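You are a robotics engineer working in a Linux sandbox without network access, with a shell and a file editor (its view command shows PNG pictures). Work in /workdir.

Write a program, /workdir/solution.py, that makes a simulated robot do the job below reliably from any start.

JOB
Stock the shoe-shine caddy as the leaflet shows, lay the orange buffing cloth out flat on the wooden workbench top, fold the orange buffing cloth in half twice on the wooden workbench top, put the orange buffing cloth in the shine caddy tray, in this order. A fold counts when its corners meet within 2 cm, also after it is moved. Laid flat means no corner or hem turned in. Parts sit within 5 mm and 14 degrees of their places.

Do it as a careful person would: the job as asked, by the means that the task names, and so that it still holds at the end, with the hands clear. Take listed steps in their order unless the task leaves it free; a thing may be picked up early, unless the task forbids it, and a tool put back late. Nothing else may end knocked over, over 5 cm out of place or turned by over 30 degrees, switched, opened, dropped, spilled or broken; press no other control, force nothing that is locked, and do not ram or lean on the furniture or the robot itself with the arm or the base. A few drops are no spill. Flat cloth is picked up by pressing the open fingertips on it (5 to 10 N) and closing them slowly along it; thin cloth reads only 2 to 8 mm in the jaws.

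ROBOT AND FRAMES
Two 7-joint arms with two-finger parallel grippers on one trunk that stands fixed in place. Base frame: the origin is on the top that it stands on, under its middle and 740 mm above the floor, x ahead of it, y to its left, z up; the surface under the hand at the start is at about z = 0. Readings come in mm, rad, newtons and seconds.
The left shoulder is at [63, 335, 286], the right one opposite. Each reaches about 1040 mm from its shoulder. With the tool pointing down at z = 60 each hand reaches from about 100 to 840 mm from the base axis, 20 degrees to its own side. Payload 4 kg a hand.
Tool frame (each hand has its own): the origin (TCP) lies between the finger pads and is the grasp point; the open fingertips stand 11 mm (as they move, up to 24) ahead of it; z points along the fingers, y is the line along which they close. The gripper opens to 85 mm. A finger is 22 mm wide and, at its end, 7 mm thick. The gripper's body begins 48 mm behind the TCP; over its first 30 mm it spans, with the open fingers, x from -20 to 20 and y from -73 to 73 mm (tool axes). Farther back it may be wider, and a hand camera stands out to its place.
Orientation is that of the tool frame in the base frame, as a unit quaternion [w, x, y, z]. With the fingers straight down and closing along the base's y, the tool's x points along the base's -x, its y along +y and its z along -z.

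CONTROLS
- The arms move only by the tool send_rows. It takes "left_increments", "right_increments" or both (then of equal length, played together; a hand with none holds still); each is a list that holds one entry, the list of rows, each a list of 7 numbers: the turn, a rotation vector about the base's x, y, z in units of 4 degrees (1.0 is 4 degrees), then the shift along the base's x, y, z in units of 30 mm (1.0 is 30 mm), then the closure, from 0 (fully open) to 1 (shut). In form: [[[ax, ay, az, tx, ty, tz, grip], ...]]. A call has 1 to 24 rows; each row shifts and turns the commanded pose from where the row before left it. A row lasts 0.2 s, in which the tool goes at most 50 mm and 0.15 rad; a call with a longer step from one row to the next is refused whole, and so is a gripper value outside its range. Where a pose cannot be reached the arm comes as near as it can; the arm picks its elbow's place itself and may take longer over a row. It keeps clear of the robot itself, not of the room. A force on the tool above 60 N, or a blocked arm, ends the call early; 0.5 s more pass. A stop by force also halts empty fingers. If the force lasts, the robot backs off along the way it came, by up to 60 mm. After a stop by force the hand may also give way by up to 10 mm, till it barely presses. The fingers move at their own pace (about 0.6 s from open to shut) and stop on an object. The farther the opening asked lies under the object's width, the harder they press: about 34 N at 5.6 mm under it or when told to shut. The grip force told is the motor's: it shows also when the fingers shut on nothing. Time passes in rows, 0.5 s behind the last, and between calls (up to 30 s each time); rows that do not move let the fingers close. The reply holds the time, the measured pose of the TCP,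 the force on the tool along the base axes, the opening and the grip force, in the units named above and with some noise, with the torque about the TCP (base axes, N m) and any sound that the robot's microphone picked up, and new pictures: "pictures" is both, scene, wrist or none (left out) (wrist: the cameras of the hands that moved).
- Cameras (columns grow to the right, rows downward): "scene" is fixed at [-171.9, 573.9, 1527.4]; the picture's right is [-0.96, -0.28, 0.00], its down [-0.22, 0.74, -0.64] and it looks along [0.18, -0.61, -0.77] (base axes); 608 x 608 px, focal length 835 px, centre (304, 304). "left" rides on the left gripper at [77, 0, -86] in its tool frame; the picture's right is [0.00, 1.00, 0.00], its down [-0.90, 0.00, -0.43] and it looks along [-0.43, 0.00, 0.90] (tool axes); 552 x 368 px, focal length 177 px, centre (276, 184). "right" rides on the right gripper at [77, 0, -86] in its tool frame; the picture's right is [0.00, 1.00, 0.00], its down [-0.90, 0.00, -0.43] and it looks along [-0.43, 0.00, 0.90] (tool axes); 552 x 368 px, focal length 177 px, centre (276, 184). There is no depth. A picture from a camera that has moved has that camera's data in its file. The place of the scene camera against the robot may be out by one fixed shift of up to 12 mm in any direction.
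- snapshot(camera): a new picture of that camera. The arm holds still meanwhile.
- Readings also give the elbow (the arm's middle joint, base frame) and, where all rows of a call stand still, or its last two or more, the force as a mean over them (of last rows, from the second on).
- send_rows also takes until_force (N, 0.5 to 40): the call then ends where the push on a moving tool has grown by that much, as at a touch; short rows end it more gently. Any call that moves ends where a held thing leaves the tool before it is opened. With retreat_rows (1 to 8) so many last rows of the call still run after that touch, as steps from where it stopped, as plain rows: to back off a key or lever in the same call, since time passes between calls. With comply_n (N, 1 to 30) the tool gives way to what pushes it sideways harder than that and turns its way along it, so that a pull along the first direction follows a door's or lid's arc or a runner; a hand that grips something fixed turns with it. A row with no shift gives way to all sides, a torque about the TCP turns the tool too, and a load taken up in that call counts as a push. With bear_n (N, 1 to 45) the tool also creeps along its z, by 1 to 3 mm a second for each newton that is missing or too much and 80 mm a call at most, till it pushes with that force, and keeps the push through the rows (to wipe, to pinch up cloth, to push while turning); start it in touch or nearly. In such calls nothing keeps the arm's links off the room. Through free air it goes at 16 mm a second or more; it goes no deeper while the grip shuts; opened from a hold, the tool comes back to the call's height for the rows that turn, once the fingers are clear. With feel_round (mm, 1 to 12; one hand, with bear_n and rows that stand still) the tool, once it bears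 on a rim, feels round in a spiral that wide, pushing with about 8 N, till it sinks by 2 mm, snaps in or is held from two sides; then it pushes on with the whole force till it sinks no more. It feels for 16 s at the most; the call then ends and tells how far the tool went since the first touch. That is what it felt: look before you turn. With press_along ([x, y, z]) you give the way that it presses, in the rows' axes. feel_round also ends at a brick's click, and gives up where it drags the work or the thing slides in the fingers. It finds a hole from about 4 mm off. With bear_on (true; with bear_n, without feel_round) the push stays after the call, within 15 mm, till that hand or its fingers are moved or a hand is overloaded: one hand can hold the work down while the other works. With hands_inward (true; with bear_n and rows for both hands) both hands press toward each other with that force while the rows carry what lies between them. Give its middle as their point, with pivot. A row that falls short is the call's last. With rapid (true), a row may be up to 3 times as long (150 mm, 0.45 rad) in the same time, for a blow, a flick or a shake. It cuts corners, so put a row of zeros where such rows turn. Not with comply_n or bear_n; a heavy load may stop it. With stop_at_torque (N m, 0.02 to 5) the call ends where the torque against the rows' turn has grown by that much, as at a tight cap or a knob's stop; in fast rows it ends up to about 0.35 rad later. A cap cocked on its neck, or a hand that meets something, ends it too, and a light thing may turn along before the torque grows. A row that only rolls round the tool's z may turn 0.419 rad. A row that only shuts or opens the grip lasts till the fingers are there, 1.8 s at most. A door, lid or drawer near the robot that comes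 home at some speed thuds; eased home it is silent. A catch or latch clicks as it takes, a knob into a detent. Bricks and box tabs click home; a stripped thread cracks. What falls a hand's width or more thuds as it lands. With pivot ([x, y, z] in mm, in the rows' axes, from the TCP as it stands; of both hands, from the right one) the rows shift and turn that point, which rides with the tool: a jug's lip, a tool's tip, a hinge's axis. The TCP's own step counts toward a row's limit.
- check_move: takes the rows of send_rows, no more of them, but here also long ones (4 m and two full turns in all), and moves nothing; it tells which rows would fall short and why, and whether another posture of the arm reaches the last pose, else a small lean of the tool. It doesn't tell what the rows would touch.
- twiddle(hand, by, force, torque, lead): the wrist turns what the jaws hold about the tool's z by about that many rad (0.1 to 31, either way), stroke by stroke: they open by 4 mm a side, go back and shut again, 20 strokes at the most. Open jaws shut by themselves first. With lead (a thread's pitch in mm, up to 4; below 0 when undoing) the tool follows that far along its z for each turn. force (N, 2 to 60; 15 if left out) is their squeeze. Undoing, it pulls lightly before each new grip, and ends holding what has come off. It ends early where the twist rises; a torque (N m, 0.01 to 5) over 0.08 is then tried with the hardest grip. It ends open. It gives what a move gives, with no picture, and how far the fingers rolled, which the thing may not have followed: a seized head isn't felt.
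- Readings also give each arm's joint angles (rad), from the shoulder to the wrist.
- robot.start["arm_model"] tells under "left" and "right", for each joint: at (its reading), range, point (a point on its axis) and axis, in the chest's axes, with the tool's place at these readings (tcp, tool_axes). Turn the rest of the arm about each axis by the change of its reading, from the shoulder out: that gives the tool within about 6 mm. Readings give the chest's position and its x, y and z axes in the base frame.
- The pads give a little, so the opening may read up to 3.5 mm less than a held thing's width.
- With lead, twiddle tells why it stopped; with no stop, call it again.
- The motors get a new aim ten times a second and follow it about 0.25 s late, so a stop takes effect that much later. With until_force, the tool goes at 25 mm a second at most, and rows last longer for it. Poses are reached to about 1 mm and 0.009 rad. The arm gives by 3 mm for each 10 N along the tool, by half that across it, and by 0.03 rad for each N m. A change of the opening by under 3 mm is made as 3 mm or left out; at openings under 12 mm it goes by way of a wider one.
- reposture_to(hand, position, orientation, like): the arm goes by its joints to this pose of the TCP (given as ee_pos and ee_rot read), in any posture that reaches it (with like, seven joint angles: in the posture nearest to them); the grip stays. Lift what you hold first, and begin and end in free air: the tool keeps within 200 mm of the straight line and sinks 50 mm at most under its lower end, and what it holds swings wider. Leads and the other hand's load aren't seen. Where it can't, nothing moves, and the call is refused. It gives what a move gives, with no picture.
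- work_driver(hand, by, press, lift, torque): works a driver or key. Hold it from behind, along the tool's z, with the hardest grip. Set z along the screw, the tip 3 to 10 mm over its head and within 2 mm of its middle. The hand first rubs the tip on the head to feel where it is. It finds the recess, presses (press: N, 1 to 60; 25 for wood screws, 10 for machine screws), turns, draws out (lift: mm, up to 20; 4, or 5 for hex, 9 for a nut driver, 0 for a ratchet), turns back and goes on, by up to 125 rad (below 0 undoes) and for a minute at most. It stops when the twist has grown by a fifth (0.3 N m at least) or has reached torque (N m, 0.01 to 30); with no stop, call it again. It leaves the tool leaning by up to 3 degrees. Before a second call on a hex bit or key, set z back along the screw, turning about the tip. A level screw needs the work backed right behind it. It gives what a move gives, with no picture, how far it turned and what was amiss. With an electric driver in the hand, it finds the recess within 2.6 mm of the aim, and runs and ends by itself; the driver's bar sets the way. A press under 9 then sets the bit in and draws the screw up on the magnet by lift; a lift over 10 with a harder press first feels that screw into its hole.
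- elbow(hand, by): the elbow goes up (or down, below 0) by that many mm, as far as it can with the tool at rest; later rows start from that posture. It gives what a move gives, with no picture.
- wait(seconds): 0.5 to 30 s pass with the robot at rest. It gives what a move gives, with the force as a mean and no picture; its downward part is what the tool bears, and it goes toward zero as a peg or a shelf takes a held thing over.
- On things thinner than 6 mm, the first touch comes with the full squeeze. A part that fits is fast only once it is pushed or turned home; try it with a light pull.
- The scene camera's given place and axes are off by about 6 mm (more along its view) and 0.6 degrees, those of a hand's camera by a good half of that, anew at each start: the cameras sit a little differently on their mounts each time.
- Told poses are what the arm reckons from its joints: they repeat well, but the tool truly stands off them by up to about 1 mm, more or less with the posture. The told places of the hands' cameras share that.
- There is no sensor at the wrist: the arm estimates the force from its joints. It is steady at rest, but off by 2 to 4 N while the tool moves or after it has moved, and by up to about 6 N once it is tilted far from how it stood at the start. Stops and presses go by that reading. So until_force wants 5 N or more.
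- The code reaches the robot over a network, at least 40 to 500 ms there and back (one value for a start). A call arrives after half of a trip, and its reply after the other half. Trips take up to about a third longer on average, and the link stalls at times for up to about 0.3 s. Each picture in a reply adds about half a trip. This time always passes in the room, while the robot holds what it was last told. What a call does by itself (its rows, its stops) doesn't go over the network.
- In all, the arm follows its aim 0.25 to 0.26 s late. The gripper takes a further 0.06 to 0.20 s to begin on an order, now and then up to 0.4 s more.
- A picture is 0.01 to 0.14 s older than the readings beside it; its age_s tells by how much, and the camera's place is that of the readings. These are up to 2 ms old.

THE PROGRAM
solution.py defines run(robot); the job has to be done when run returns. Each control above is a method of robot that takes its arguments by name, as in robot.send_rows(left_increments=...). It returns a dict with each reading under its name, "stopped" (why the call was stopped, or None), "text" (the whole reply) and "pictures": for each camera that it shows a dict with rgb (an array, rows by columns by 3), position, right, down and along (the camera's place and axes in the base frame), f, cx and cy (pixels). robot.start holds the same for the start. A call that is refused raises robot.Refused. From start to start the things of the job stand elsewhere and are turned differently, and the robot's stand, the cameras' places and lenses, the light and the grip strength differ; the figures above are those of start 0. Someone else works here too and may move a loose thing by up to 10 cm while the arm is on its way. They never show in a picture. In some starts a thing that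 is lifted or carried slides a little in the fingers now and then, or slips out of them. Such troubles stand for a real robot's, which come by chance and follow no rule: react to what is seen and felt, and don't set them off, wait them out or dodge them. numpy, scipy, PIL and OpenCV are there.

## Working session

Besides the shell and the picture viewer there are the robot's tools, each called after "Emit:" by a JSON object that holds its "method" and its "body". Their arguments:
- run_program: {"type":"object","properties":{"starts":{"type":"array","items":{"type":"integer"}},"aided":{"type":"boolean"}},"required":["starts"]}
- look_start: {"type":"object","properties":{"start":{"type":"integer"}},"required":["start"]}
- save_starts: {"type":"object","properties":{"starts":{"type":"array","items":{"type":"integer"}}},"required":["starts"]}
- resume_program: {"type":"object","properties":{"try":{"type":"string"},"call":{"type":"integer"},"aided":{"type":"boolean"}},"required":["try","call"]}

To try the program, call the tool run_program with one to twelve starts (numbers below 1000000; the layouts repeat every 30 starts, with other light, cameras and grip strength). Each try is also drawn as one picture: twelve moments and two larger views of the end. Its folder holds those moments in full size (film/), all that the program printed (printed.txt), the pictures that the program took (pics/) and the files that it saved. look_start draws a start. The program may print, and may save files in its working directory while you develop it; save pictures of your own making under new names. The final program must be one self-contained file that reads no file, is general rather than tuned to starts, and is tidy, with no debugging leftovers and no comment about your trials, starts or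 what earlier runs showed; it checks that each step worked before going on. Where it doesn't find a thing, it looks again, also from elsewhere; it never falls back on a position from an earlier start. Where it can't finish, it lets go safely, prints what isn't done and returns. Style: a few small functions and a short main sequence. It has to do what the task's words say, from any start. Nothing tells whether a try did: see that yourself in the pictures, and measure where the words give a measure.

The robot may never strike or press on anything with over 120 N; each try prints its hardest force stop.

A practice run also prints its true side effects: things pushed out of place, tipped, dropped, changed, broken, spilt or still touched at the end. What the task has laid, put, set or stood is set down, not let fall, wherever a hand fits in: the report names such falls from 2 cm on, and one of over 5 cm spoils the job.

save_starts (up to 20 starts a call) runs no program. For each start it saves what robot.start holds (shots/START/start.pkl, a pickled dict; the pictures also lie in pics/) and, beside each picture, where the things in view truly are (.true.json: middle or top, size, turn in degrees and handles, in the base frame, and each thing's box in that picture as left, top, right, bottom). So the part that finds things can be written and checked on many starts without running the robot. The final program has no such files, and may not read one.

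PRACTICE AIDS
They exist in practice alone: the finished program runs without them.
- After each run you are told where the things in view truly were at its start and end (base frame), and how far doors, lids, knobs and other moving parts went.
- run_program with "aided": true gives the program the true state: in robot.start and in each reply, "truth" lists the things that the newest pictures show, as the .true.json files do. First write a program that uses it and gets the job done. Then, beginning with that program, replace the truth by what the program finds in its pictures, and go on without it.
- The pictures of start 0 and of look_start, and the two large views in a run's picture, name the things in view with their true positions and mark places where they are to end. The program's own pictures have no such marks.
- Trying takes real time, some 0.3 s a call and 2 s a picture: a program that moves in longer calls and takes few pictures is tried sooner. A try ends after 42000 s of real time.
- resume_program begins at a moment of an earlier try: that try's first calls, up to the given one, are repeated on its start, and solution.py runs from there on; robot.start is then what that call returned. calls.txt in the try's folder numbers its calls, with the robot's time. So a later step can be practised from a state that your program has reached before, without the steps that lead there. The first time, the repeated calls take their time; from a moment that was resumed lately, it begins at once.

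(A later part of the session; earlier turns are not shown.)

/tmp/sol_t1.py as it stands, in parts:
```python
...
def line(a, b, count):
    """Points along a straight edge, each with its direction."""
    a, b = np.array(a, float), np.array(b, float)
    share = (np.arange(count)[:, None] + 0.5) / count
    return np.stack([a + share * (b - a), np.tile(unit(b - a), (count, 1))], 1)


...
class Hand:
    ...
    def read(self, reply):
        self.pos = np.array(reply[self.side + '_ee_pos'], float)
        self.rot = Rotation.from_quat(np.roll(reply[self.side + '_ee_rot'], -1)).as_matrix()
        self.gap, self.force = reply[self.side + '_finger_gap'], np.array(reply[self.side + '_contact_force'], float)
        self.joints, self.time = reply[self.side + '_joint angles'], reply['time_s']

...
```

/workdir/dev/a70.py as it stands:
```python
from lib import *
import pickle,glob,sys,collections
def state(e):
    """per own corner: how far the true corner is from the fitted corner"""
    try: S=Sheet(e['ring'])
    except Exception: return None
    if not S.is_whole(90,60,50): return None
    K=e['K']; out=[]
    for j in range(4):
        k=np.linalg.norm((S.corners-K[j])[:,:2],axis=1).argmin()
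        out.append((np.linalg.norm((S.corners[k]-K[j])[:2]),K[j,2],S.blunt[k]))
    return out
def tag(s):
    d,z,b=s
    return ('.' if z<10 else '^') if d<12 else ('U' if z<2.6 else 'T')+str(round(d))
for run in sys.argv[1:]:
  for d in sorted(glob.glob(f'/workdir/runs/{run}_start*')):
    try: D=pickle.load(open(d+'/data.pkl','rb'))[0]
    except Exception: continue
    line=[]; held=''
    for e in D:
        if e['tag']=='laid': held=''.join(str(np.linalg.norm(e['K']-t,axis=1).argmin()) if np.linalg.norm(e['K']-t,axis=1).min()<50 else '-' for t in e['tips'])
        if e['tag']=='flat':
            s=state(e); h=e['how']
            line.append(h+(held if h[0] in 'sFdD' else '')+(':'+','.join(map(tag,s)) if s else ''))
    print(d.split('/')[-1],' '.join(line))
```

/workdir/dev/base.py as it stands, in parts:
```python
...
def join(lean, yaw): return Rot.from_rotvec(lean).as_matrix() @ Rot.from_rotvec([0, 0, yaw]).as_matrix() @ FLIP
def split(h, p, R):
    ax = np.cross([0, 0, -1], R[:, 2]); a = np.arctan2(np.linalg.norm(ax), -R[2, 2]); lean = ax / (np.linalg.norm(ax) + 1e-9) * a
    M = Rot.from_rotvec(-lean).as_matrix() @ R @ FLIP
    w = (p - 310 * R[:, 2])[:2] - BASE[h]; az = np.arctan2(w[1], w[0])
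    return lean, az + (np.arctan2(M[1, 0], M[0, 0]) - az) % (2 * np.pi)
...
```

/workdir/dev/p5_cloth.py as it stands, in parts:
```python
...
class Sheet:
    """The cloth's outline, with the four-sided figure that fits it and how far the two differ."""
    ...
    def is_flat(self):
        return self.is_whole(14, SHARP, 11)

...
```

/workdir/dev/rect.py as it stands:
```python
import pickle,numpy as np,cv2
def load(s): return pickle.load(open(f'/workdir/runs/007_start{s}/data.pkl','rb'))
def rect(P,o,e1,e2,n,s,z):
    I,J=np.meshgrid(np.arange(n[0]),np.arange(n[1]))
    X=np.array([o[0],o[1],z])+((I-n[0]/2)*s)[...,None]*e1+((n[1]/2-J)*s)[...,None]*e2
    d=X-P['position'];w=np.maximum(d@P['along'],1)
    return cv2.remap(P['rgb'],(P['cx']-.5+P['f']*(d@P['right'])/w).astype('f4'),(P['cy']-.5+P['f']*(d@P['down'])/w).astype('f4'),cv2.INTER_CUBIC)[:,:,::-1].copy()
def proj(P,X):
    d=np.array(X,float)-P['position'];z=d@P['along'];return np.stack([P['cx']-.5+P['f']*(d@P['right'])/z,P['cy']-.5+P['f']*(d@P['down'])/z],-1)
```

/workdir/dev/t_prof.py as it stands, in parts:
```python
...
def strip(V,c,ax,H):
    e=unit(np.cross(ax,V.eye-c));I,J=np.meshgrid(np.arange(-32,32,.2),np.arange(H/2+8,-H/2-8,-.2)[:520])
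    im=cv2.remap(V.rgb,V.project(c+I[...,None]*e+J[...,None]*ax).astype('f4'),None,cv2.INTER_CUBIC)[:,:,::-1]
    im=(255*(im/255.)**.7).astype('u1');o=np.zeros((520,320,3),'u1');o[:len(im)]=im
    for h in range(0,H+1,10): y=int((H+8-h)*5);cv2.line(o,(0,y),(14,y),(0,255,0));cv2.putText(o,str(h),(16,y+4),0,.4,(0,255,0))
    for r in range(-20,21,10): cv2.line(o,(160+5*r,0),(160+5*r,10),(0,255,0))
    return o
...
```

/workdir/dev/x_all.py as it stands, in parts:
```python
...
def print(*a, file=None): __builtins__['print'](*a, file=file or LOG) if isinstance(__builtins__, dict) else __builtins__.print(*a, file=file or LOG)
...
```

Emit:
{"method": "run_program", "body": {"starts": [1,2,3,4,5,6,8,9,11,13,14,15], "aided": true}}

```text
start 1: the program ran to its end; ended at 1704 s after 780 calls; force stops 0; side effects: none; picture: runs/070_start1/film.png
truly, at the start (base frame, mm): black polish tin middle [8.0, -728.0, 24.0], turned -45.0 degrees; tan polish tin middle [93.0, -728.0, 24.0], turned 13.0 degrees; leather cream bottle middle [110.0, -807.0, 36.0], turned 30.0 degrees; polish dauber middle [343.0, -722.0, 13.0], turned 95.0 degrees; orange buffing cloth middle [244.0, -180.0, 19.0], its own corners [[196.0, -141.0, 1.0], [143.0, -215.0, 11.0], [290.0, -169.0, 1.0], [268.0, -67.0, 2.0]], 23% lying open; wooden workbench top top [340.0, -340.0, 0.0], turned -90.0 degrees; shine caddy tray top [181.0, -535.0, 18.0], turned -90.0 degrees; caddy leaflet middle [500.0, -375.0, 133.0], turned -94.0 degrees; blue work t-shirt middle [482.0, 143.0, 44.0], its own corners (two of the hem, then the upper outer ends) [[388.0, 135.0, 4.0], [492.0, 162.0, 2.0], [401.0, 14.0, 12.0], [413.0, 202.0, 1.0]], the middle of its top edge [592.0, 111.0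, 4.0], 12% lying open; wooden shine caddy middle [145.0, -535.0, 28.0], turned -90.0 degrees; shining board middle [145.0, -590.0, 6.0], turned -90.0 degrees
truly, at the end (base frame, mm): black polish tin middle [8.0, -728.0, 24.0], turned -45.0 degrees; tan polish tin middle [93.0, -728.0, 24.0], turned 13.0 degrees; leather cream bottle middle [110.0, -807.0, 36.0], turned 30.0 degrees; polish dauber middle [338.0, -752.0, 13.0], turned -131.0 degrees; orange buffing cloth middle [502.0, -206.0, 2.0], its own corners [[363.0, -370.0, 1.0], [648.0, -357.0, 10.0], [644.0, -45.0, 6.0], [353.0, -58.0, 4.0]], 97% lying open; shine caddy tray top [181.0, -535.0, 18.0], turned -90.0 degrees; blue work t-shirt middle [482.0, 143.0, 44.0], its own corners (two of the hem, then the upper outer ends) [[388.0, 135.0, 4.0], [492.0, 162.0, 2.0], [401.0, 14.0, 12.0], [413.0, 202.0, 1.0]], the middle of its top edge [592.0, 111.0, 4.0], 12% lying open

start 2: the program ran to its end; ended at 1700 s after 757 calls; force stops 0; side effects: none; picture: runs/070_start2/film.png
truly, at the start (base frame, mm): black polish tin middle [435.0, -764.0, 24.0], turned -63.0 degrees; tan polish tin middle [516.0, -690.0, 24.0], turned -40.0 degrees; leather cream bottle middle [631.0, -751.0, 18.0], turned -137.0 degrees; polish dauber middle [668.0, -535.0, 13.0], turned -27.0 degrees; orange buffing cloth middle [213.0, -203.0, 18.0], its own corners [[165.0, -217.0, 1.0], [173.0, -308.0, 13.0], [218.0, -155.0, 10.0], [153.0, -101.0, 1.0]], 25% lying open; wooden workbench top top [410.0, -283.0, 0.0], turned -45.0 degrees; shine caddy tray top [436.0, -533.0, 18.0], turned -45.0 degrees; caddy leaflet middle [514.0, -210.0, 133.0], turned -30.0 degrees; wooden shine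 caddy middle [410.0, -558.0, 28.0], turned -45.0 degrees; shining board middle [449.0, -597.0, 6.0], turned -45.0 degrees
truly, at the end (base frame, mm): black polish tin middle [435.0, -764.0, 24.0], turned -63.0 degrees; tan polish tin middle [516.0, -690.0, 24.0], turned -40.0 degrees; polish dauber middle [668.0, -535.0, 13.0], turned -27.0 degrees; orange buffing cloth middle [325.0, -164.0, 2.0], its own corners [[320.0, 25.0, 1.0], [127.0, -164.0, 18.0], [338.0, -372.0, 13.0], [538.0, -165.0, 7.0]], 98% lying open; wooden workbench top top [410.0, -283.0, 0.0], turned -45.0 degrees; shine caddy tray top [436.0, -533.0, 18.0], turned -45.0 degrees; wooden shine caddy middle [410.0, -558.0, 28.0], turned -45.0 degrees; shining board middle [449.0, -597.0, 6.0], turned -45.0 degrees; blue work t-shirt middle [169.0, 159.0, 44.0], its own corners (two of the hem, then the upper outer ends) [[108.0, 87.0, 4.0], [163.0, 180.0, 2.0], [203.0, 11.0, 12.0], [78.0, 152.0, 1.0]], the middle of its top edge [270.0, 214.0, 4.0], 12% lying open

start 3: the program ran to its end; ended at 1704 s after 809 calls; force stops 0; side effects: none; picture: runs/070_start3/film.png
truly, at the start (base frame, mm): black polish tin middle [13.0, -775.0, 21.0], turned -149.0 degrees; tan polish tin middle [138.0, -784.0, 19.0], turned -27.0 degrees; leather cream bottle middle [117.0, -712.0, 48.0], turned -90.0 degrees; polish dauber middle [232.0, -752.0, 55.0], turned 76.0 degrees; orange buffing cloth middle [254.0, -198.0, 18.0], its own corners [[209.0, -168.0, 1.0], [153.0, -216.0, 11.0], [315.0, -170.0, 1.0], [297.0, -103.0, 2.0]], 22% lying open; wooden workbench top top [340.0, -340.0, 0.0], turned -90.0 degrees; shine caddy tray top [181.0, -535.0, 18.0], turned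 -90.0 degrees; caddy leaflet middle [442.0, -398.0, 133.0], turned -90.0 degrees; blue work t-shirt middle [482.0, 143.0, 44.0], its own corners (two of the hem, then the upper outer ends) [[388.0, 135.0, 4.0], [492.0, 161.0, 2.0], [401.0, 14.0, 12.0], [413.0, 202.0, 1.0]], the middle of its top edge [592.0, 111.0, 4.0], 12% lying open; wooden shine caddy middle [145.0, -535.0, 28.0], turned -90.0 degrees; shining board middle [145.0, -590.0, 6.0], turned -90.0 degrees
truly, at the end (base frame, mm): black polish tin middle [11.0, -777.0, 21.0], turned -150.0 degrees; tan polish tin middle [137.0, -787.0, 19.0], turned -26.0 degrees; leather cream bottle middle [116.0, -715.0, 48.0], turned -91.0 degrees; polish dauber middle [230.0, -757.0, 55.0], turned 75.0 degrees; orange buffing cloth middle [416.0, -171.0, 4.0], its own corners [[557.0, -324.0, 23.0], [286.0, -323.0, 6.0], [276.0, -9.0, 5.0], [520.0, -82.0, 4.0]], 89% lying open; wooden workbench top top [340.0, -340.0, 0.0], turned -90.0 degrees; shine caddy tray top [183.0, -540.0, 18.0], turned -91.0 degrees; blue work t-shirt middle [482.0, 143.0, 44.0], its own corners (two of the hem, then the upper outer ends) [[388.0, 135.0, 4.0], [492.0, 161.0, 2.0], [401.0, 14.0, 12.0], [413.0, 202.0, 1.0]], the middle of its top edge [592.0, 111.0, 4.0], 12% lying open; wooden shine caddy middle [147.0, -539.0, 28.0], turned -91.0 degrees

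start 4: the program ran to its end; ended at 1703 s after 714 calls; force stops 0; side effects: none; picture: runs/070_start4/film.png
truly, at the start (base frame, mm): black polish tin middle [-7.0, -734.0, 24.0], turned -136.0 degrees; tan polish tin middle [171.0, -735.0, 24.0], turned 16.0 degrees; leather cream bottle middle [101.0, -732.0, 48.0], turned 78.0 degrees; polish dauber middle [260.0, -726.0, 55.0], turned -9.0 degrees; orange buffing cloth middle [218.0, -194.0, 19.0], its own corners [[175.0, -154.0, 1.0], [120.0, -196.0, 22.0], [293.0, -180.0, 3.0], [304.0, -129.0, 11.0]], 25% lying open; wooden workbench top top [340.0, -340.0, 0.0], turned -90.0 degrees; shine caddy tray top [181.0, -535.0, 18.0], turned -90.0 degrees; shining board middle [145.0, -590.0, 6.0], turned -90.0 degrees; wooden shine caddy middle [145.0, -535.0, 28.0], turned -90.0 degrees; blue work t-shirt middle [482.0, 143.0, 44.0], its own corners (two of the hem, then the upper outer ends) [[388.0, 135.0, 4.0], [492.0, 162.0, 2.0], [401.0, 14.0, 12.0], [413.0, 202.0, 1.0]], the middle of its top edge [592.0, 111.0, 4.0], 12% lying open; caddy leaflet middle [487.0, -371.0, 133.0], turned -102.0 degrees
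truly, at the end (base frame, mm): black polish tin middle [-7.0, -734.0, 24.0], turned -136.0 degrees; tan polish tin middle [171.0, -735.0, 24.0], turned 16.0 degrees; leather cream bottle middle [101.0, -732.0, 48.0], turned 78.0 degrees; polish dauber middle [260.0, -726.0, 55.0], turned -9.0 degrees; orange buffing cloth middle [491.0, -210.0, 2.0], its own corners [[338.0, -357.0, 11.0], [331.0, -70.0, 7.0], [643.0, -58.0, 5.0], [651.0, -349.0, 2.0]], 99% lying open; wooden workbench top top [340.0, -340.0, 0.0], turned -90.0 degrees; shine caddy tray top [181.0, -535.0, 18.0], turned -90.0 degrees; wooden shine caddy middle [145.0, -535.0, 28.0], turned -90.0 degrees; shining board middle [145.0, -590.0, 6.0], turned -90.0 degrees; caddy leaflet middle [463.0, -686.0, 133.0], turned -97.0 degrees; blue work t-shirt middle [482.0, 143.0, 44.0], its own corners (two of the hem, then the upper outer ends) [[388.0, 135.0, 4.0], [492.0, 162.0, 2.0], [401.0, 14.0, 12.0], [413.0, 202.0, 1.0]], the middle of its top edge [592.0, 111.0, 4.0], 12% lying open

start 5: the program ran to its end; ended at 1701 s after 691 calls; force stops 0; side effects: none; picture: runs/070_start5/film.png
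truly, at the start (base frame, mm): black polish tin middle [-2.0, -763.0, 24.0], turned -179.0 degrees; tan polish tin middle [172.0, -764.0, 24.0], turned -26.0 degrees; leather cream bottle middle [78.0, -786.0, 36.0], turned -23.0 degrees; polish dauber middle [293.0, -745.0, 55.0], turned -73.0 degrees; orange buffing cloth middle [203.0, -126.0, 20.0], its own corners [[145.0, -83.0, 1.0], [104.0, -150.0, 32.0], [241.0, -98.0, 15.0], [267.0, -46.0, 9.0]], 22% lying open; wooden workbench top top [340.0, -340.0, 0.0], turned -90.0 degrees; shine caddy tray top [181.0, -535.0, 18.0], turned -90.0 degrees; caddy leaflet middle [492.0, -365.0, 133.0], turned -79.0 degrees; blue work t-shirt middle [482.0, 143.0, 44.0], its own corners (two of the hem, then the upper outer ends) [[388.0, 135.0, 4.0], [492.0, 161.0, 2.0], [401.0, 14.0, 12.0], [413.0, 202.0, 1.0]], the middle of its top edge [592.0, 111.0, 4.0], 12% lying open; wooden shine caddy middle [145.0, -535.0, 28.0], turned -90.0 degrees; shining board middle [145.0, -590.0, 6.0], turned -90.0 degrees
truly, at the end (base frame, mm): black polish tin middle [-2.0, -763.0, 24.0], turned -179.0 degrees; tan polish tin middle [172.0, -764.0, 24.0], turned -26.0 degrees; leather cream bottle middle [78.0, -786.0, 36.0], turned -23.0 degrees; polish dauber middle [293.0, -745.0, 55.0], turned -73.0 degrees; orange buffing cloth middle [365.0, -202.0, 2.0], its own corners [[513.0, -47.0, 4.0], [219.0, -47.0, 3.0], [215.0, -357.0, 5.0], [505.0, -354.0, 6.0]], 96% lying open; wooden workbench top top [340.0, -340.0, 0.0], turned -90.0 degrees; shine caddy tray top [181.0, -535.0, 18.0], turned -90.0 degrees; wooden shine caddy middle [145.0, -535.0, 28.0], turned -90.0 degrees; shining board middle [145.0, -590.0,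 6.0], turned -90.0 degrees

start 6: the program ran to its end; ended at 1701 s after 695 calls; force stops 0; side effects: buffing cloth is still touched; picture: runs/070_start6/film.png
truly, at the start (base frame, mm): black polish tin middle [494.0, -815.0, 21.0], turned 24.0 degrees; tan polish tin middle [602.0, -718.0, 19.0], turned -134.0 degrees; leather cream bottle middle [545.0, -688.0, 48.0], turned -138.0 degrees; polish dauber middle [649.0, -617.0, 55.0], turned 86.0 degrees; orange buffing cloth middle [173.0, -191.0, 18.0], its own corners [[116.0, -192.0, 1.0], [118.0, -275.0, 15.0], [204.0, -126.0, 1.0], [125.0, -85.0, 2.0]], 22% lying open; wooden workbench top top [410.0, -283.0, 0.0], turned -45.0 degrees; shine caddy tray top [436.0, -533.0, 18.0], turned -45.0 degrees; wooden shine caddy middle [410.0, -559.0, 28.0], turned -45.0 degrees; shining board middle [449.0, -598.0, 6.0], turned -45.0 degrees; caddy leaflet middle [523.0, -228.0, 133.0], turned -41.0 degrees; blue work t-shirt middle [169.0, 159.0, 44.0], its own corners (two of the hem, then the upper outer ends) [[108.0, 87.0, 4.0], [163.0, 180.0, 2.0], [203.0, 11.0, 12.0], [78.0, 152.0, 1.0]], the middle of its top edge [270.0, 214.0, 4.0], 12% lying open
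truly, at the end (base frame, mm): black polish tin middle [494.0, -815.0, 21.0], turned 24.0 degrees; tan polish tin middle [602.0, -718.0, 19.0], turned -134.0 degrees; leather cream bottle middle [545.0, -688.0, 48.0], turned -138.0 degrees; polish dauber middle [649.0, -617.0, 55.0], turned 86.0 degrees; orange buffing cloth middle [205.0, -295.0, 200.0], its own corners [[336.0, -374.0, 303.0], [317.0, -387.0, 66.0], [112.0, -175.0, 62.0], [149.0, -167.0, 315.0]], 15% lying open; wooden workbench top top [410.0, -283.0, 0.0], turned -45.0 degrees; shine caddy tray top [436.0, -533.0, 18.0], turned -45.0 degrees; wooden shine caddy middle [410.0, -559.0, 28.0], turned -45.0 degrees; shining board middle [449.0, -598.0, 6.0], turned -45.0 degrees

start 8: the program ran to its end; ended at 1705 s after 611 calls; force stops 0; side effects: none; picture: runs/070_start8/film.png
truly, at the start (base frame, mm): black polish tin middle [5.0, -698.0, 24.0], turned 142.0 degrees; tan polish tin middle [98.0, -798.0, 12.0], turned 63.0 degrees; leather cream bottle middle [93.0, -717.0, 48.0], turned 1.0 degrees; polish dauber middle [231.0, -811.0, 13.0], turned -1.0 degrees; orange buffing cloth middle [208.0, -179.0, 20.0], its own corners [[169.0, -154.0, 1.0], [117.0, -224.0, 10.0], [251.0, -134.0, 19.0], [269.0, -74.0, 10.0]], 20% lying open; wooden workbench top top [340.0, -340.0, 0.0], turned -90.0 degrees; shine caddy tray top [181.0, -535.0, 18.0], turned -90.0 degrees; caddy leaflet middle [429.0, -290.0, 133.0], turned -90.0 degrees; blue work t-shirt middle [482.0, 143.0, 44.0], its own corners (two of the hem, then the upper outer ends) [[388.0, 135.0, 4.0], [492.0, 161.0, 2.0], [401.0, 14.0, 12.0], [413.0, 202.0, 1.0]], the middle of its top edge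 [592.0, 111.0, 4.0], 12% lying open; wooden shine caddy middle [145.0, -535.0, 28.0], turned -90.0 degrees; shining board middle [145.0, -590.0, 6.0], turned -90.0 degrees
truly, at the end (base frame, mm): black polish tin middle [5.0, -698.0, 24.0], turned 142.0 degrees; tan polish tin middle [98.0, -798.0, 12.0], turned 63.0 degrees; leather cream bottle middle [93.0, -717.0, 48.0], turned 1.0 degrees; polish dauber middle [231.0, -811.0, 13.0], turned -1.0 degrees; orange buffing cloth middle [509.0, -219.0, 3.0], its own corners [[643.0, -53.0, 2.0], [632.0, -322.0, 1.0], [377.0, -382.0, 1.0], [362.0, -128.0, 20.0]], 94% lying open; wooden workbench top top [340.0, -340.0, 0.0], turned -90.0 degrees; shine caddy tray top [181.0, -536.0, 18.0], turned -90.0 degrees; blue work t-shirt middle [482.0, 143.0, 44.0], its own corners (two of the hem, then the upper outer ends) [[388.0, 135.0, 4.0], [492.0, 161.0, 2.0], [401.0, 14.0, 12.0], [413.0, 202.0, 1.0]], the middle of its top edge [592.0, 111.0, 4.0], 12% lying open; caddy leaflet middle [490.0, -700.0, 133.0], turned -91.0 degrees

start 9: the program ran to its end; ended at 1702 s after 771 calls; force stops 0; side effects: buffing cloth is still touched; picture: runs/070_start9/film.png
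truly, at the start (base frame, mm): black polish tin middle [36.0, -776.0, 21.0], turned 72.0 degrees; tan polish tin middle [112.0, -725.0, 24.0], turned 175.0 degrees; leather cream bottle middle [215.0, -791.0, 36.0], turned -152.0 degrees; polish dauber middle [221.0, -690.0, 55.0], turned -12.0 degrees; orange buffing cloth middle [212.0, -175.0, 21.0], its own corners [[167.0, -143.0, 1.0], [114.0, -197.0, 26.0], [273.0, -159.0, 8.0], [276.0, -106.0, 2.0]], 23% lying open; wooden workbench top top [340.0, -340.0, 0.0], turned -90.0 degrees; shine caddy tray top [181.0, -535.0, 18.0], turned -90.0 degrees; blue work t-shirt middle [482.0, 143.0, 44.0], its own corners (two of the hem, then the upper outer ends) [[388.0, 135.0, 4.0], [492.0, 161.0, 2.0], [401.0, 14.0, 12.0], [413.0, 202.0, 1.0]], the middle of its top edge [592.0, 111.0, 4.0], 12% lying open; shining board middle [145.0, -590.0, 6.0], turned -90.0 degrees; wooden shine caddy middle [145.0, -535.0, 28.0], turned -90.0 degrees; caddy leaflet middle [494.0, -399.0, 133.0], turned -85.0 degrees
truly, at the end (base frame, mm): black polish tin middle [36.0, -776.0, 21.0], turned 72.0 degrees; tan polish tin middle [112.0, -725.0, 24.0], turned 175.0 degrees; leather cream bottle middle [215.0, -791.0, 36.0], turned -152.0 degrees; polish dauber middle [221.0, -690.0, 55.0], turned -12.0 degrees; orange buffing cloth middle [401.0, -210.0, 4.0], its own corners [[254.0, -63.0, 1.0], [246.0, -352.0, 8.0], [535.0, -331.0, 13.0], [562.0, -78.0, 1.0]], 86% lying open; shine caddy tray top [181.0, -535.0, 18.0], turned -90.0 degrees; blue work t-shirt middle [482.0, 143.0, 44.0], its own corners (two of the hem, then the upper outer ends) [[388.0, 135.0, 4.0], [492.0, 161.0, 2.0], [401.0, 14.0, 12.0], [413.0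, 202.0, 1.0]], the middle of its top edge [592.0, 111.0, 4.0], 12% lying open; wooden shine caddy middle [145.0, -535.0, 28.0], turned -90.0 degrees; caddy leaflet middle [487.0, -701.0, 133.0], turned -91.0 degrees

start 11: the program ran to its end; ended at 1702 s after 738 calls; force stops 2, the hardest at 89 N; side effects: buffing cloth is still touched; picture: runs/070_start11/film.png
truly, at the start (base frame, mm): black polish tin middle [46.0, -776.0, 21.0], turned -132.0 degrees; tan polish tin middle [220.0, -779.0, 20.0], turned 137.0 degrees; leather cream bottle middle [117.0, -712.0, 48.0], turned -90.0 degrees; polish dauber middle [209.0, -682.0, 55.0], turned -142.0 degrees; orange buffing cloth middle [231.0, -113.0, 19.0], its own corners [[185.0, -88.0, 1.0], [132.0, -158.0, 12.0], [264.0, -84.0, 14.0], [299.0, -24.0, 7.0]], 22% lying open; wooden workbench top top [340.0, -340.0, 0.0], turned -90.0 degrees; shine caddy tray top [181.0, -535.0, 18.0], turned -90.0 degrees; caddy leaflet middle [441.0, -433.0, 133.0], turned -89.0 degrees; blue work t-shirt middle [482.0, 143.0, 44.0], its own corners (two of the hem, then the upper outer ends) [[388.0, 135.0, 4.0], [492.0, 162.0, 2.0], [401.0, 14.0, 12.0], [413.0, 202.0, 1.0]], the middle of its top edge [592.0, 111.0, 4.0], 12% lying open; wooden shine caddy middle [145.0, -535.0, 28.0], turned -90.0 degrees; shining board middle [145.0, -590.0, 6.0], turned -90.0 degrees
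truly, at the end (base frame, mm): black polish tin middle [46.0, -776.0, 21.0], turned -132.0 degrees; tan polish tin middle [220.0, -779.0, 20.0], turned 137.0 degrees; leather cream bottle middle [117.0, -712.0, 48.0], turned -90.0 degrees; polish dauber middle [209.0, -682.0, 55.0], turned -142.0 degrees; orange buffing cloth middle [497.0, -230.0, 3.0], its own corners [[644.0, -106.0, 12.0], [545.0, -348.0, 13.0], [323.0, -345.0, 3.0], [412.0, -102.0, 1.0]], 81% lying open; wooden workbench top top [340.0, -340.0, 0.0], turned -90.0 degrees; shine caddy tray top [181.0, -535.0, 18.0], turned -90.0 degrees; blue work t-shirt middle [482.0, 143.0, 44.0], its own corners (two of the hem, then the upper outer ends) [[388.0, 135.0, 4.0], [492.0, 162.0, 2.0], [401.0, 14.0, 12.0], [413.0, 202.0, 1.0]], the middle of its top edge [592.0, 111.0, 4.0], 12% lying open; wooden shine caddy middle [145.0, -535.0, 28.0], turned -90.0 degrees; shining board middle [145.0, -590.0, 6.0], turned -90.0 degrees; caddy leaflet middle [500.0, -695.0, 133.0], turned -96.0 degrees

start 13: the program ran to its end; ended at 1703 s after 723 calls; force stops 1, the hardest at 60 N; side effects: none; picture: runs/070_start13/film.png
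truly, at the start (base frame, mm): black polish tin middle [-7.0, -694.0, 24.0], turned 161.0 degrees; tan polish tin middle [200.0, -712.0, 24.0], turned -90.0 degrees; leather cream bottle middle [135.0, -785.0, 36.0], turned -176.0 degrees; polish dauber middle [261.0, -750.0, 55.0], turned -116.0 degrees; orange buffing cloth middle [148.0, -151.0, 22.0], its own corners [[98.0, -114.0, 1.0], [46.0, -181.0, 14.0], [187.0, -109.0, 22.0], [185.0, -48.0, 1.0]], 21% lying open; wooden workbench top top [340.0, -340.0, 0.0], turned -90.0 degrees; shine caddy tray top [181.0, -535.0, 18.0], turned -90.0 degrees; blue work t-shirt middle [482.0, 143.0, 44.0], its own corners (two of the hem, then the upper outer ends) [[388.0, 135.0, 4.0], [492.0, 162.0, 2.0], [401.0, 14.0, 12.0], [413.0, 202.0, 1.0]], the middle of its top edge [592.0, 111.0, 4.0], 12% lying open; shining board middle [145.0, -590.0, 6.0], turned -90.0 degrees; wooden shine caddy middle [145.0, -535.0, 28.0], turned -90.0 degrees; caddy leaflet middle [461.0, -346.0, 133.0], turned -93.0 degrees
truly, at the end (base frame, mm): black polish tin middle [-11.0, -700.0, 24.0], turned 161.0 degrees; tan polish tin middle [196.0, -718.0, 24.0], turned -90.0 degrees; leather cream bottle middle [134.0, -789.0, 36.0], turned -174.0 degrees; polish dauber middle [257.0, -756.0, 55.0], turned -116.0 degrees; orange buffing cloth middle [505.0, -202.0, 4.0], its own corners [[387.0, -366.0, 1.0], [648.0, -354.0, 12.0], [645.0, -46.0, 9.0], [354.0, -55.0, 5.0]], 93% lying open; wooden workbench top top [340.0, -340.0, 0.0], turned -90.0 degrees; shine caddy tray top [177.0, -541.0, 18.0], turned -90.0 degrees; blue work t-shirt middle [482.0, 143.0, 44.0], its own corners (two of the hem, then the upper outer ends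) [[388.0, 135.0, 4.0], [492.0, 162.0, 2.0], [401.0, 14.0, 12.0], [413.0, 202.0, 1.0]], the middle of its top edge [592.0, 111.0, 4.0], 12% lying open

start 14: the program ran to its end; ended at 1702 s after 680 calls; force stops 0; side effects: none; picture: runs/070_start14/film.png
truly, at the start (base frame, mm): black polish tin middle [37.0, -775.0, 21.0], turned 145.0 degrees; tan polish tin middle [148.0, -704.0, 24.0], turned -91.0 degrees; leather cream bottle middle [178.0, -834.0, 18.0], turned -179.0 degrees; polish dauber middle [269.0, -810.0, 13.0], turned 177.0 degrees; orange buffing cloth middle [194.0, -175.0, 22.0], its own corners [[150.0, -146.0, 1.0], [88.0, -205.0, 17.0], [286.0, -167.0, 1.0], [268.0, -118.0, 1.0]], 23% lying open; wooden workbench top top [340.0, -340.0, 0.0], turned -90.0 degrees; blue work t-shirt middle [482.0, 143.0, 44.0], its own corners (two of the hem, then the upper outer ends) [[388.0, 135.0, 4.0], [492.0, 161.0, 2.0], [401.0, 14.0, 12.0], [413.0, 202.0, 1.0]], the middle of its top edge [592.0, 111.0, 4.0], 12% lying open; caddy leaflet middle [494.0, -370.0, 133.0], turned -85.0 degrees; wooden shine caddy middle [145.0, -535.0, 28.0], turned -90.0 degrees; shining board middle [145.0, -590.0, 6.0], turned -90.0 degrees
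truly, at the end (base frame, mm): black polish tin middle [37.0, -775.0, 21.0], turned 145.0 degrees; tan polish tin middle [148.0, -704.0, 24.0], turned -91.0 degrees; leather cream bottle middle [178.0, -834.0, 18.0], turned -179.0 degrees; polish dauber middle [269.0, -810.0, 13.0], turned 177.0 degrees; orange buffing cloth middle [501.0, -201.0, 2.0], its own corners [[644.0, -359.0, 7.0], [354.0, -348.0, 8.0], [362.0, -37.0, 5.0], [646.0, -48.0, 5.0]], 97% lying open; wooden workbench top top [340.0, -340.0, 0.0], turned -90.0 degrees; shine caddy tray top [181.0, -535.0, 18.0], turned -90.0 degrees; blue work t-shirt middle [482.0, 143.0, 44.0], its own corners (two of the hem, then the upper outer ends) [[388.0, 135.0, 4.0], [492.0, 161.0, 2.0], [401.0, 14.0, 12.0], [413.0, 202.0, 1.0]], the middle of its top edge [592.0, 111.0, 4.0], 12% lying open; wooden shine caddy middle [145.0, -535.0, 28.0], turned -90.0 degrees; caddy leaflet middle [468.0, -694.0, 133.0], turned -83.0 degrees

start 15: the program ran to its end; ended at 1702 s after 655 calls; force stops 0; side effects: buffing cloth is still touched; picture: runs/070_start15/film.png
truly, at the start (base frame, mm): black polish tin middle [68.0, -743.0, 24.0], turned 48.0 degrees; tan polish tin middle [200.0, -712.0, 24.0], turned -90.0 degrees; leather cream bottle middle [169.0, -784.0, 36.0], turned 27.0 degrees; polish dauber middle [270.0, -712.0, 55.0], turned -90.0 degrees; orange buffing cloth middle [143.0, -162.0, 21.0], its own corners [[107.0, -132.0, 1.0], [48.0, -178.0, 21.0], [184.0, -113.0, 8.0], [175.0, -56.0, 1.0]], 19% lying open; wooden workbench top top [340.0, -340.0, 0.0], turned -90.0 degrees; shine caddy tray top [181.0, -535.0, 18.0], turned -90.0 degrees; shining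 board middle [145.0, -590.0, 6.0], turned -90.0 degrees; blue work t-shirt middle [482.0, 143.0, 44.0], its own corners (two of the hem, then the upper outer ends) [[388.0, 135.0, 4.0], [492.0, 161.0, 2.0], [401.0, 14.0, 12.0], [413.0, 202.0, 1.0]], the middle of its top edge [592.0, 111.0, 4.0], 12% lying open; wooden shine caddy middle [145.0, -535.0, 28.0], turned -90.0 degrees; caddy leaflet middle [444.0, -335.0, 133.0], turned -86.0 degrees
truly, at the end (base frame, mm): black polish tin middle [68.0, -743.0, 24.0], turned 48.0 degrees; tan polish tin middle [200.0, -712.0, 24.0], turned -90.0 degrees; leather cream bottle middle [169.0, -784.0, 36.0], turned 27.0 degrees; polish dauber middle [270.0, -712.0, 55.0], turned -90.0 degrees; orange buffing cloth middle [680.0, -198.0, 214.0], its own corners [[642.0, -65.0, 89.0], [655.0, -62.0, 297.0], [635.0, -345.0, 291.0], [702.0, -343.0, 93.0]], 15% lying open; shine caddy tray top [181.0, -535.0, 18.0], turned -90.0 degrees; blue work t-shirt middle [482.0, 142.0, 44.0], its own corners (two of the hem, then the upper outer ends) [[388.0, 135.0, 4.0], [492.0, 161.0, 2.0], [401.0, 14.0, 12.0], [413.0, 202.0, 1.0]], the middle of its top edge [592.0, 111.0, 4.0], 12% lying open
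```

```bash
cd /workdir/runs; for n in 11 13; do grep -B5 -A1 "  ! .*force" 070_start$n/moves.txt | cut -c1-230; echo; done; python3 - <<'E'
import re,glob
for f in sorted(glob.glob('/workdir/runs/070_start*/moves.txt')):
    for l in open(f):
        for m in re.finditer(r'F\[(-?\d+), (-?\d+), (-?\d+)\]',l):
            if max(abs(int(x)) for x in m.groups())>17: print(f[18:25],l[:190].strip()); break
E
```

```text
617 1513.7 can_move<travel chec  
618 1517.5 travel<look_from send   r[528.0, -340.0, 70.0] F[1, 0, 3] g85.1 q[0.2, 0.7, -0.1, 1.9, 0.8, 0.7, 1.0]
619 1517.5 look<look_from snap {'camera': 'right'} 
620 1519.6 travel<look_from send   r[527.4, -340.2, 310.4] F[-1, 0, 2] g85.1 q[0.1, 0.3, -0.3, 1.5, 0.6, 1.3, 1.4]
621 1522.7 swing<travel repo   r[579.8, -480.7, 310.5] F[2, 1, 1] g85.1 q[-0.5, 0.8, -0.2, 0.8, -0.1, 1.8, 2.2]
#   ! 1524.0 stopped in row 4 (right hand): the force on the tool passed its limit at 89 N (the readings are from after the stop); the commanded pose is now the measured one
622 1524.0 travel<look_from send  STOP r[579.4, -481.2, 221.1] F[2, -1, 4] g85.1 q[-0.5, 0.9, -0.1, 0.9, -0.1, 1.7, 2.3]
623 1525.3 travel<look_from send   r[579.0, -481.0, 311.0] F[0, 1, 0] g85.1 q[-0.3, 0.8, -0.1, 0.7, -0.0, 1.9, 2.2]
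624 1526.5 swing<travel repo   r[579.5, -480.3, 310.0] F[1, 0, 3] g85.1 q[-0.5, 0.8, -0.1, 0.8, -0.1, 1.8, 2.3]
#   ! 1527.9 stopped in row 4 (right hand): the force on the tool passed its limit at 73 N (the readings are from after the stop); the commanded pose is now the measured one
625 1527.9 travel<look_from send  STOP r[583.1, -479.3, 230.6] F[0, 1, 6] g85.1 q[-0.6, 1.0, -0.2, 0.7, -0.2, 1.9, 2.3]

407 1020.5 can_move<travel chec  
408 1025.5 travel<look_from send   r[524.7, -341.4, 69.6] F[0, -3, 0] g85.1 q[0.2, 0.7, -0.1, 1.9, 0.8, 0.8, 0.9]
409 1025.5 look<look_from snap {'camera': 'right'} 
410 1028.0 travel<look_from send   r[523.4, -341.6, 310.7] F[2, -2, 0] g85.1 q[0.1, 0.4, -0.2, 1.5, 0.6, 1.3, 1.4]
411 1031.2 swing<travel repo   r[567.6, -486.1, 309.9] F[3, 0, 1] g85.1 q[-0.4, 0.6, -0.1, 1.0, -0.0, 1.6, 2.1]
#   ! 1032.7 stopped in row 4 (right hand): the force on the tool passed its limit at 60 N (the readings are from after the stop); the commanded pose is now the measured one
412 1032.7 travel<look_from send  STOP r[567.7, -485.8, 218.7] F[-1, -1, 0] g85.1 q[-0.4, 0.8, -0.1, 1.0, -0.0, 1.6, 2.1]

start1/ 37 73.1 slide_leaflet<run send {'bear_n': 13}  r[555.5, -175.6, 25.3] F[-3, -2, 18] g56.9 q[0.5, 1.0, 0.1, 1.4, 0.3, 1.1, 0.8]
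start11 67 146.4 stroke_open<lay_down send   r[284.9, -205.6, 35.8] F[1, -2, 18] g5.3 q[0.5, 0.5, -0.0, 2.5, 0.0, 0.2, 2.6]
start11 390 1036.8 lay_down<loop send   l[203.7, -131.6, 327.5] F[3, -19, -2] g4.6 q[1.3, 0.4, -0.0, 1.3, 0.0, 1.4, -2.1] r[209.9, -280.8, 326.6] F[1, 20, 2] g3.0 q[0.2, -0.2, 0.1, 2.0, -0.1, 1.5, -
```

```bash
cd /workdir/dev; cat > a82.py <<'E'
from lib import *
exec(open('a70.py').read().split('for run in')[0])
def tag(s):
    d,z,b=s
    return ('.' if z<12 else '^') if d<13 else ('U' if z<2.6 else 'T')+str(round(d))
for d in sorted(glob.glob(f'/workdir/runs/{sys.argv[1]}_start*')):
    D=pickle.load(open(d+'/data.pkl','rb'))[0]; line=[]
    for e in D:
        if e['tag']=='laid': held=''.join(str(np.linalg.norm(e['K']-t,axis=1).argmin()) if np.linalg.norm(e['K']-t,axis=1).min()<55 else '-' for t in e['tips'])
        if e['tag']=='flat':
            s=state(e); h=e['how']
            line.append((' | ' if h[0] in 'sF' else ' ')+h+(held+('k' if e['V'].get('same') else '')+f"={100*e['open']:.0f}" if h[0] in 'sFdD' else '')+(':'+''.join(map(tag,s)) if s else '')+('*' if s and Sheet(e['ring']).is_flat() else ''))
    print(d.split('start')[-1],''.join(line))
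E
python3 a82.py 070
```

```text
1  d3=37 | s-3=38 | s21=76:..T13. | s10=97:.^.^* u3u1:....* | s32=99:....* | s10=95:..T25. u2:.... t:....* t:....* | s21=96:...U54 n3:.... t:.... t:....* t:....* | s03=98:....* | s21=96:.T21.. u1:....* | s03=98:.... t:....* | s21=94:T28... u0:U24... | s21k=97:....*
11  d0=28 d2=36 | s02=46 | s02=47 | s2-=49 | sx03=45 D-=41 | s32=48 | s21=71:U19U23.T47 | s2-=34 d0=43 | s10=61 | s10=59 | s03=66:.U36T46T51 | Fx30=64:^U39T47T49 | s21=66:T20U33U44T45 | F12=56 | s01=78:^T52.U57 w1u0n3:^T35.T48 u3u1u0:T17T36.T47 | s01=82:T23T48.T44 u1w0w3:T24T47.T45
13  d-=33 d0=49 | sx0-=46 | s02=54 dx1=55 | s02=61 | s21=82:.T16U18U47 | s32=84 | s10=96:.T14.^ u3w1:.^..* u1:....* | s32=99:....* | s10=100:....* | s32=100:....* | s10=92:..U31. n2:..T41. u2:..T45. | s03k=98:.^^. u1u2:.... t:....* | s21=93:U31^..
14  d3=30 d1=37 | s01=83:T49U29.U27 n1w0n3:U44U25.U62 | sx23=79:U48U27T17U48 | s01=91:^U24.U21 n3n1u0:.U23.. | F32=79:..T53T43 | s10=94:...U40 n3:...U36 | s--=28 d2=41 | s-0=54 | s01=83:.U29.. n1:.U31.^ | s23=98:....* | s30=98:....
15  d1=27 d3=44 | s-3=58 | s32=77 | s03=67 | s32=85:U51..T28 | s03=75:U51T33.U25 | F30=50 | s02=44 | s23=80:T47U79.T18 | s30=74:T42U41T38T19 D2=44 | s-2=61 | s30=92:U16U40^. n0u2n1:U15U26.. | F03k=63 | s21=88:T29T27.^ w1u3u0:T30T26.. u1u0:T28T26..
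2  d1=40 | s2-=34 | s02=53 | s21=68 | s21=70:T74U41.U27 | s03=84:U27T21^. n0u1u2:U30^.. u1:U30^.. | s21=97:U28T17.. n0u1:.^.. u1:.^.. | s32=98:.^^.* u2u1:.^^.* u2u1:.^^.* | s32k=98:.^^.* u2u1:..^. u2:....* | s21=98:U23T19^.
3  d3=39 | s21=83:..U47U68 | s21=84:..U39T50 n2u3:..U36T32 u3:..U36T32 | F12=74:.U32.. | s30=97:.^.. u1:.... t:.... | s30k=98:....* | s12=98:.^.U55 u1n3:.^.T52 u1u3:.^.T58 | s12k=98:...T56 u3:...U58 | s12=91:.U34.T62 n1w3:.U31.T61 u3:.U30.T63 | sx2-k=61 | s30=63 | s01=93:...T84 | s12k=96:...T58 w3:...T58 u3:...T62 | sx30=89:T20..T63
4  d1=36 | s31=39 | s31=41 | s31=38 D3=25 d2=30 d0=33 | s02=41 | s30=54 | s30=65 | s23=94:^T16.. u0w1:^^.. u0u1:^^..* | s23k=99:^^.. u1u0:.^..* u1:.^..* | s01=99:^...* u0:....* | s23=100:^^..* u1u0:....*
5  d-=36 | s1-=39 | s31=46 | s31=54 | s31=49 | s31=53 | s21=82:T52T16.. u1u0:T53... u0:T52... | s03=88 | s21=99:....* | s03=99:...U17 n3:...^ u3:....* | s21=97:....* | s03=95:..T44T14 w2w3:...^* u3:....* | s21=95:.... t:....*
6  d1=37 | s21=54 | s03=82 | s10=90:..U41U87 | F01=80:T73T38.. | s23=92:T14..T13 u0u3:...T15 u3:...T13 | s01=99:....* | s30=98:....* | s12=99:...U17 n3:.... t:....* | s30=94:..T38. w2:..T24. u2:....* | s12=99:.U25.. n1:.... t:....*
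8  d2=27 d1=42 | s21=50 | s13=46 | s32=64 | s03=74:U61U52^T18 | s03=74:U62U53^T23 | Fx-3=47 d2=30 d3=22 d3=25 D-=35 | s1-=60 | s21=80:U45U18^U50 u2n3n0n1:U46U27.U48 | F01=52 | sx2-=25 d2=38 | s20=39
9  d3=36 | s13=49 | s01=95:...U40 n3:...U46 | s01k=96:...U42 n3:...U44 | F10=72:T73T29.T29 u3:T72T29.^ u3:T71T29.^ | s32=100:...^* u3:....* | s10=99:....* | s32=100:....* | s10=99:....* | s32=99:...^* u3:....* | s10=98:....* | s32=99:....* | s10=95:..U45.
```

```bash
cd /workdir/dev; grep -n "class Bench" -A45 p3_find.py; grep -n "LEAFLET\|def leaflet" p3_find.py | head; cat p4b_leaflet.py; sed -n 620,623p ../runs/070_start11/calls.txt | cut -c1-300
```

```text
178:class Bench:
179-    """What stands on the bench, as solids to keep clear of, and the middle of the room between the caddy and the shirt.
180-
181-    Its frame is that in which the caddy is first seen, with y toward the wall.
182-    """
183-
184-    def __init__(self, hands, views, wood, caddy, leaflet):
185-        bare = np.max([view.at(coloured(view, wood, 'wood'), PLAN.points) for view in views], axis=0) > 0.6
186-        bare = largest_patch(ndimage.binary_opening(bare, iterations=4))
187-        blue = pooled(views, [coloured(view, wood, 'blue') for view in views], PLAN.points) > 0.3
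188-        (start, near, _), (end, wall, _) = np.percentile(caddy.local(PLAN.points[bare]), [0.05, 99.95], axis=0)
189-        start = min(start, caddy.local(hands[0].shoulder)[0] - 45)
190-        self.wood, self.frame, self.caddy = wood, caddy, caddy
191-        self.top = block(caddy, (start, end), (near, wall), 9).distance(PLAN.points) < 0
192-        shirt = Heap(largest_patch(ndimage.binary_opening(blue & self.top & ~bare, iterations=3)))
193-        beyond = [((-2000, 2000), (wall, 2000)), ((min(end, 530) + 20, 2000), (-2000, 2000)),
194-                  ((-2000, 2000), (-2000, near - 480)), ((-2000, start - 45), (wall - 300, 2000))]
195-        board, walls = block(caddy, (-120, 230), (-155, 155), 12), [block(caddy, u, v, 2000) for u, v in beyond]
196-        self.fixed = robot_solids(hands) + [shirt, board] + walls
197-        for hand in hands:
198-            hand.walls = walls
199-        strips = caddy.world([[(u, v, 50) for v in np.arange(wall - 470, wall - 100, 10)] for u in range(-120, -600, -5)])
200-        width = 5 * len(list(takewhile(lambda strip: shirt.distance(strip).min() > 0, strips)))
201-        self.middle = caddy.world([-120 - max(width, 360) / 2, wall - 290, 0])
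202-        self.furnish(leaflet, [])
203-        self.find_brink(near)
204-
205-    def find_brink(self, near):
206-        """Finds where the widest free way leads to the bench's front edge; the brink's x points off the bench."""
207-        ways = self.frame.world([[(u, v, 5) for v in np.arange(near, near + 400, 20)] for u in range(-150, -500, -4)])
208-        self.brink = Frame(*ways[clearance(ways, 0, self.fixed).argmax(), 0, :2], self.frame.yaw - np.pi / 2)
209-        self.top |= np.linalg.norm(PLAN.points - self.brink.origin, axis=-1) < 120
210-
211-    def part(self, kind):
212-        return next((part for part in self.parts if part.kind is kind), None)
213-
214-    def others(self, kind):
215-        return [part for part in self.parts if part.kind is not kind]
216-
217-    def furnish(self, leaflet, parts):
218-        self.leaflet, self.parts = leaflet, parts
219-        self.steady = self.fixed + [block(self.caddy, *extent) for extent in CADDY]
220-        self.standing = self.steady + [plate_of(leaflet)]
221-        self.solids = self.standing + [part.solid() for part in parts]
222-
223-
21:LEAFLET = np.array([[-210, -96, 0], [210, -96, 0], [210, 57, 265], [-210, 57, 265]])
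76:def leaflet_edges():
77:    return np.concatenate([line(LEAFLET[k - 1], LEAFLET[k], 30) for k in range(4)])
122:        points = times(xs, [1, 0, 0]) + up * (LEAFLET[3] - LEAFLET[0])
171:    return Solid(leaflet.world(LEAFLET.mean(0)), [210, 3, 153], leaflet.axes @ turn([-np.pi / 6, 0, 0]))


# ---------------------------------------------------------------- making room

def look_for_leaflet(hands, bench, guess):
    """Brings the leaflet's place up to date."""
    stand_by(hands[0])
    views = []
    for u in (-120, 60, -330, 200):
        views.append(look_from(hands[1], guess.world([u, -150, 400]), guess.yaw - np.pi / 2, bench.steady, high=True))
        leaflet = find_leaflet(views, bench.wood, bench.frame.yaw)
        if leaflet:
            note('leaflet', leaflet, guess, views)
            return bench.furnish(leaflet, bench.parts)
    raise Unfinished('the leaflet is not to be seen')


def slides_of(hands, start, goal, solids):
    """The ways to set a hand's fingertips on an end of the leaflet's foot and slide it, the farthest first.

    Each is the hand, the leaflet's places on the way and the hand's poses there.
    """
    angle = wrapped(goal.yaw - start.yaw)
    angle *= abs(angle) > 0.25 or np.linalg.norm(goal.origin - start.origin) > 100  # a short slide hardly turns it
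    states = np.linspace([*start.origin[:2], start.yaw], [*goal.origin[:2], start.yaw + angle], 21)
    places, found = [Frame(*state) for state in states], []
    for (hand, idle), (end, yaw), pitch in product((hands, hands[::-1]), ((-1, 0), (1, np.pi)), (0.4, 0.6)):
        rot = pointing(yaw, pitch)
        pos = [end * 195, 40, 2 + 11 * np.sin(pitch)] - tip_ahead(64) * rot[:, 2]
        poses = [(place.world(pos), place.axes @ rot) for place in places]
        rooms = list(takewhile(lambda room: room > 6, (hand.room(*pose, 64, solids + [idle.at_rest(), plate_of(place)])
                                                       for place, pose in zip(places, poses))))
        if len(rooms) > 2:
            found.append((len(rooms) + min(min(rooms), 15) / 15 - 2 * pitch, hand, places[:len(rooms)], poses[:len(rooms)]))
    return [slide[1:] for slide in sorted(found, key=lambda slide: -slide[0])]


def slide_leaflet(hands, bench, goal, within):
    """Slides the leaflet by its foot to the goal, in as many goes as that takes."""
    place = bench.leaflet
    for _ in range(6):
        look_for_leaflet(hands, bench, place)
        if np.linalg.norm(bench.leaflet.origin - goal.origin) < within and abs(wrapped(bench.leaflet.yaw - goal.yaw)) < 0.3:
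            return
        for hand, places, poses in slides_of(hands, bench.leaflet, goal, bench.steady):
            (pos, rot), hand.opening = poses[0], 64
            stand_by(hands[hand is hands[0]])
            if travel(hand, (pos + rot @ [12, 0, -100], rot), bench.solids, high=True) and can_move({hand: poses[0]}, {hand: poses[-1]}):
                break
        else:
            break
        if move({hand: (pos + 4 * UP, rot)}, step=12) and grip([hand], 64, rows=5, bear_n=13, press_along=[0, 0, -1]):
            place, (end, turned) = places[-1], poses[-1]
            move({hand: (at_height(end, hand.pos[2]), turned)}, step=18)
        grip([hand], 70)
        for way in (12 * UP, hand.rot @ [6, 0, -50], hand.rot @ [6, 0, -50]):
            shift([hand], way, step=14)
        rise([hand], bench.steady + [plate_of(place)])
    raise Unfinished('the leaflet cannot be slid to its place')
620 1519.6 s send_rows
621 1522.7 s reposture_to
622 1524.0 s send_rows
623 1525.3 s send_rows
```

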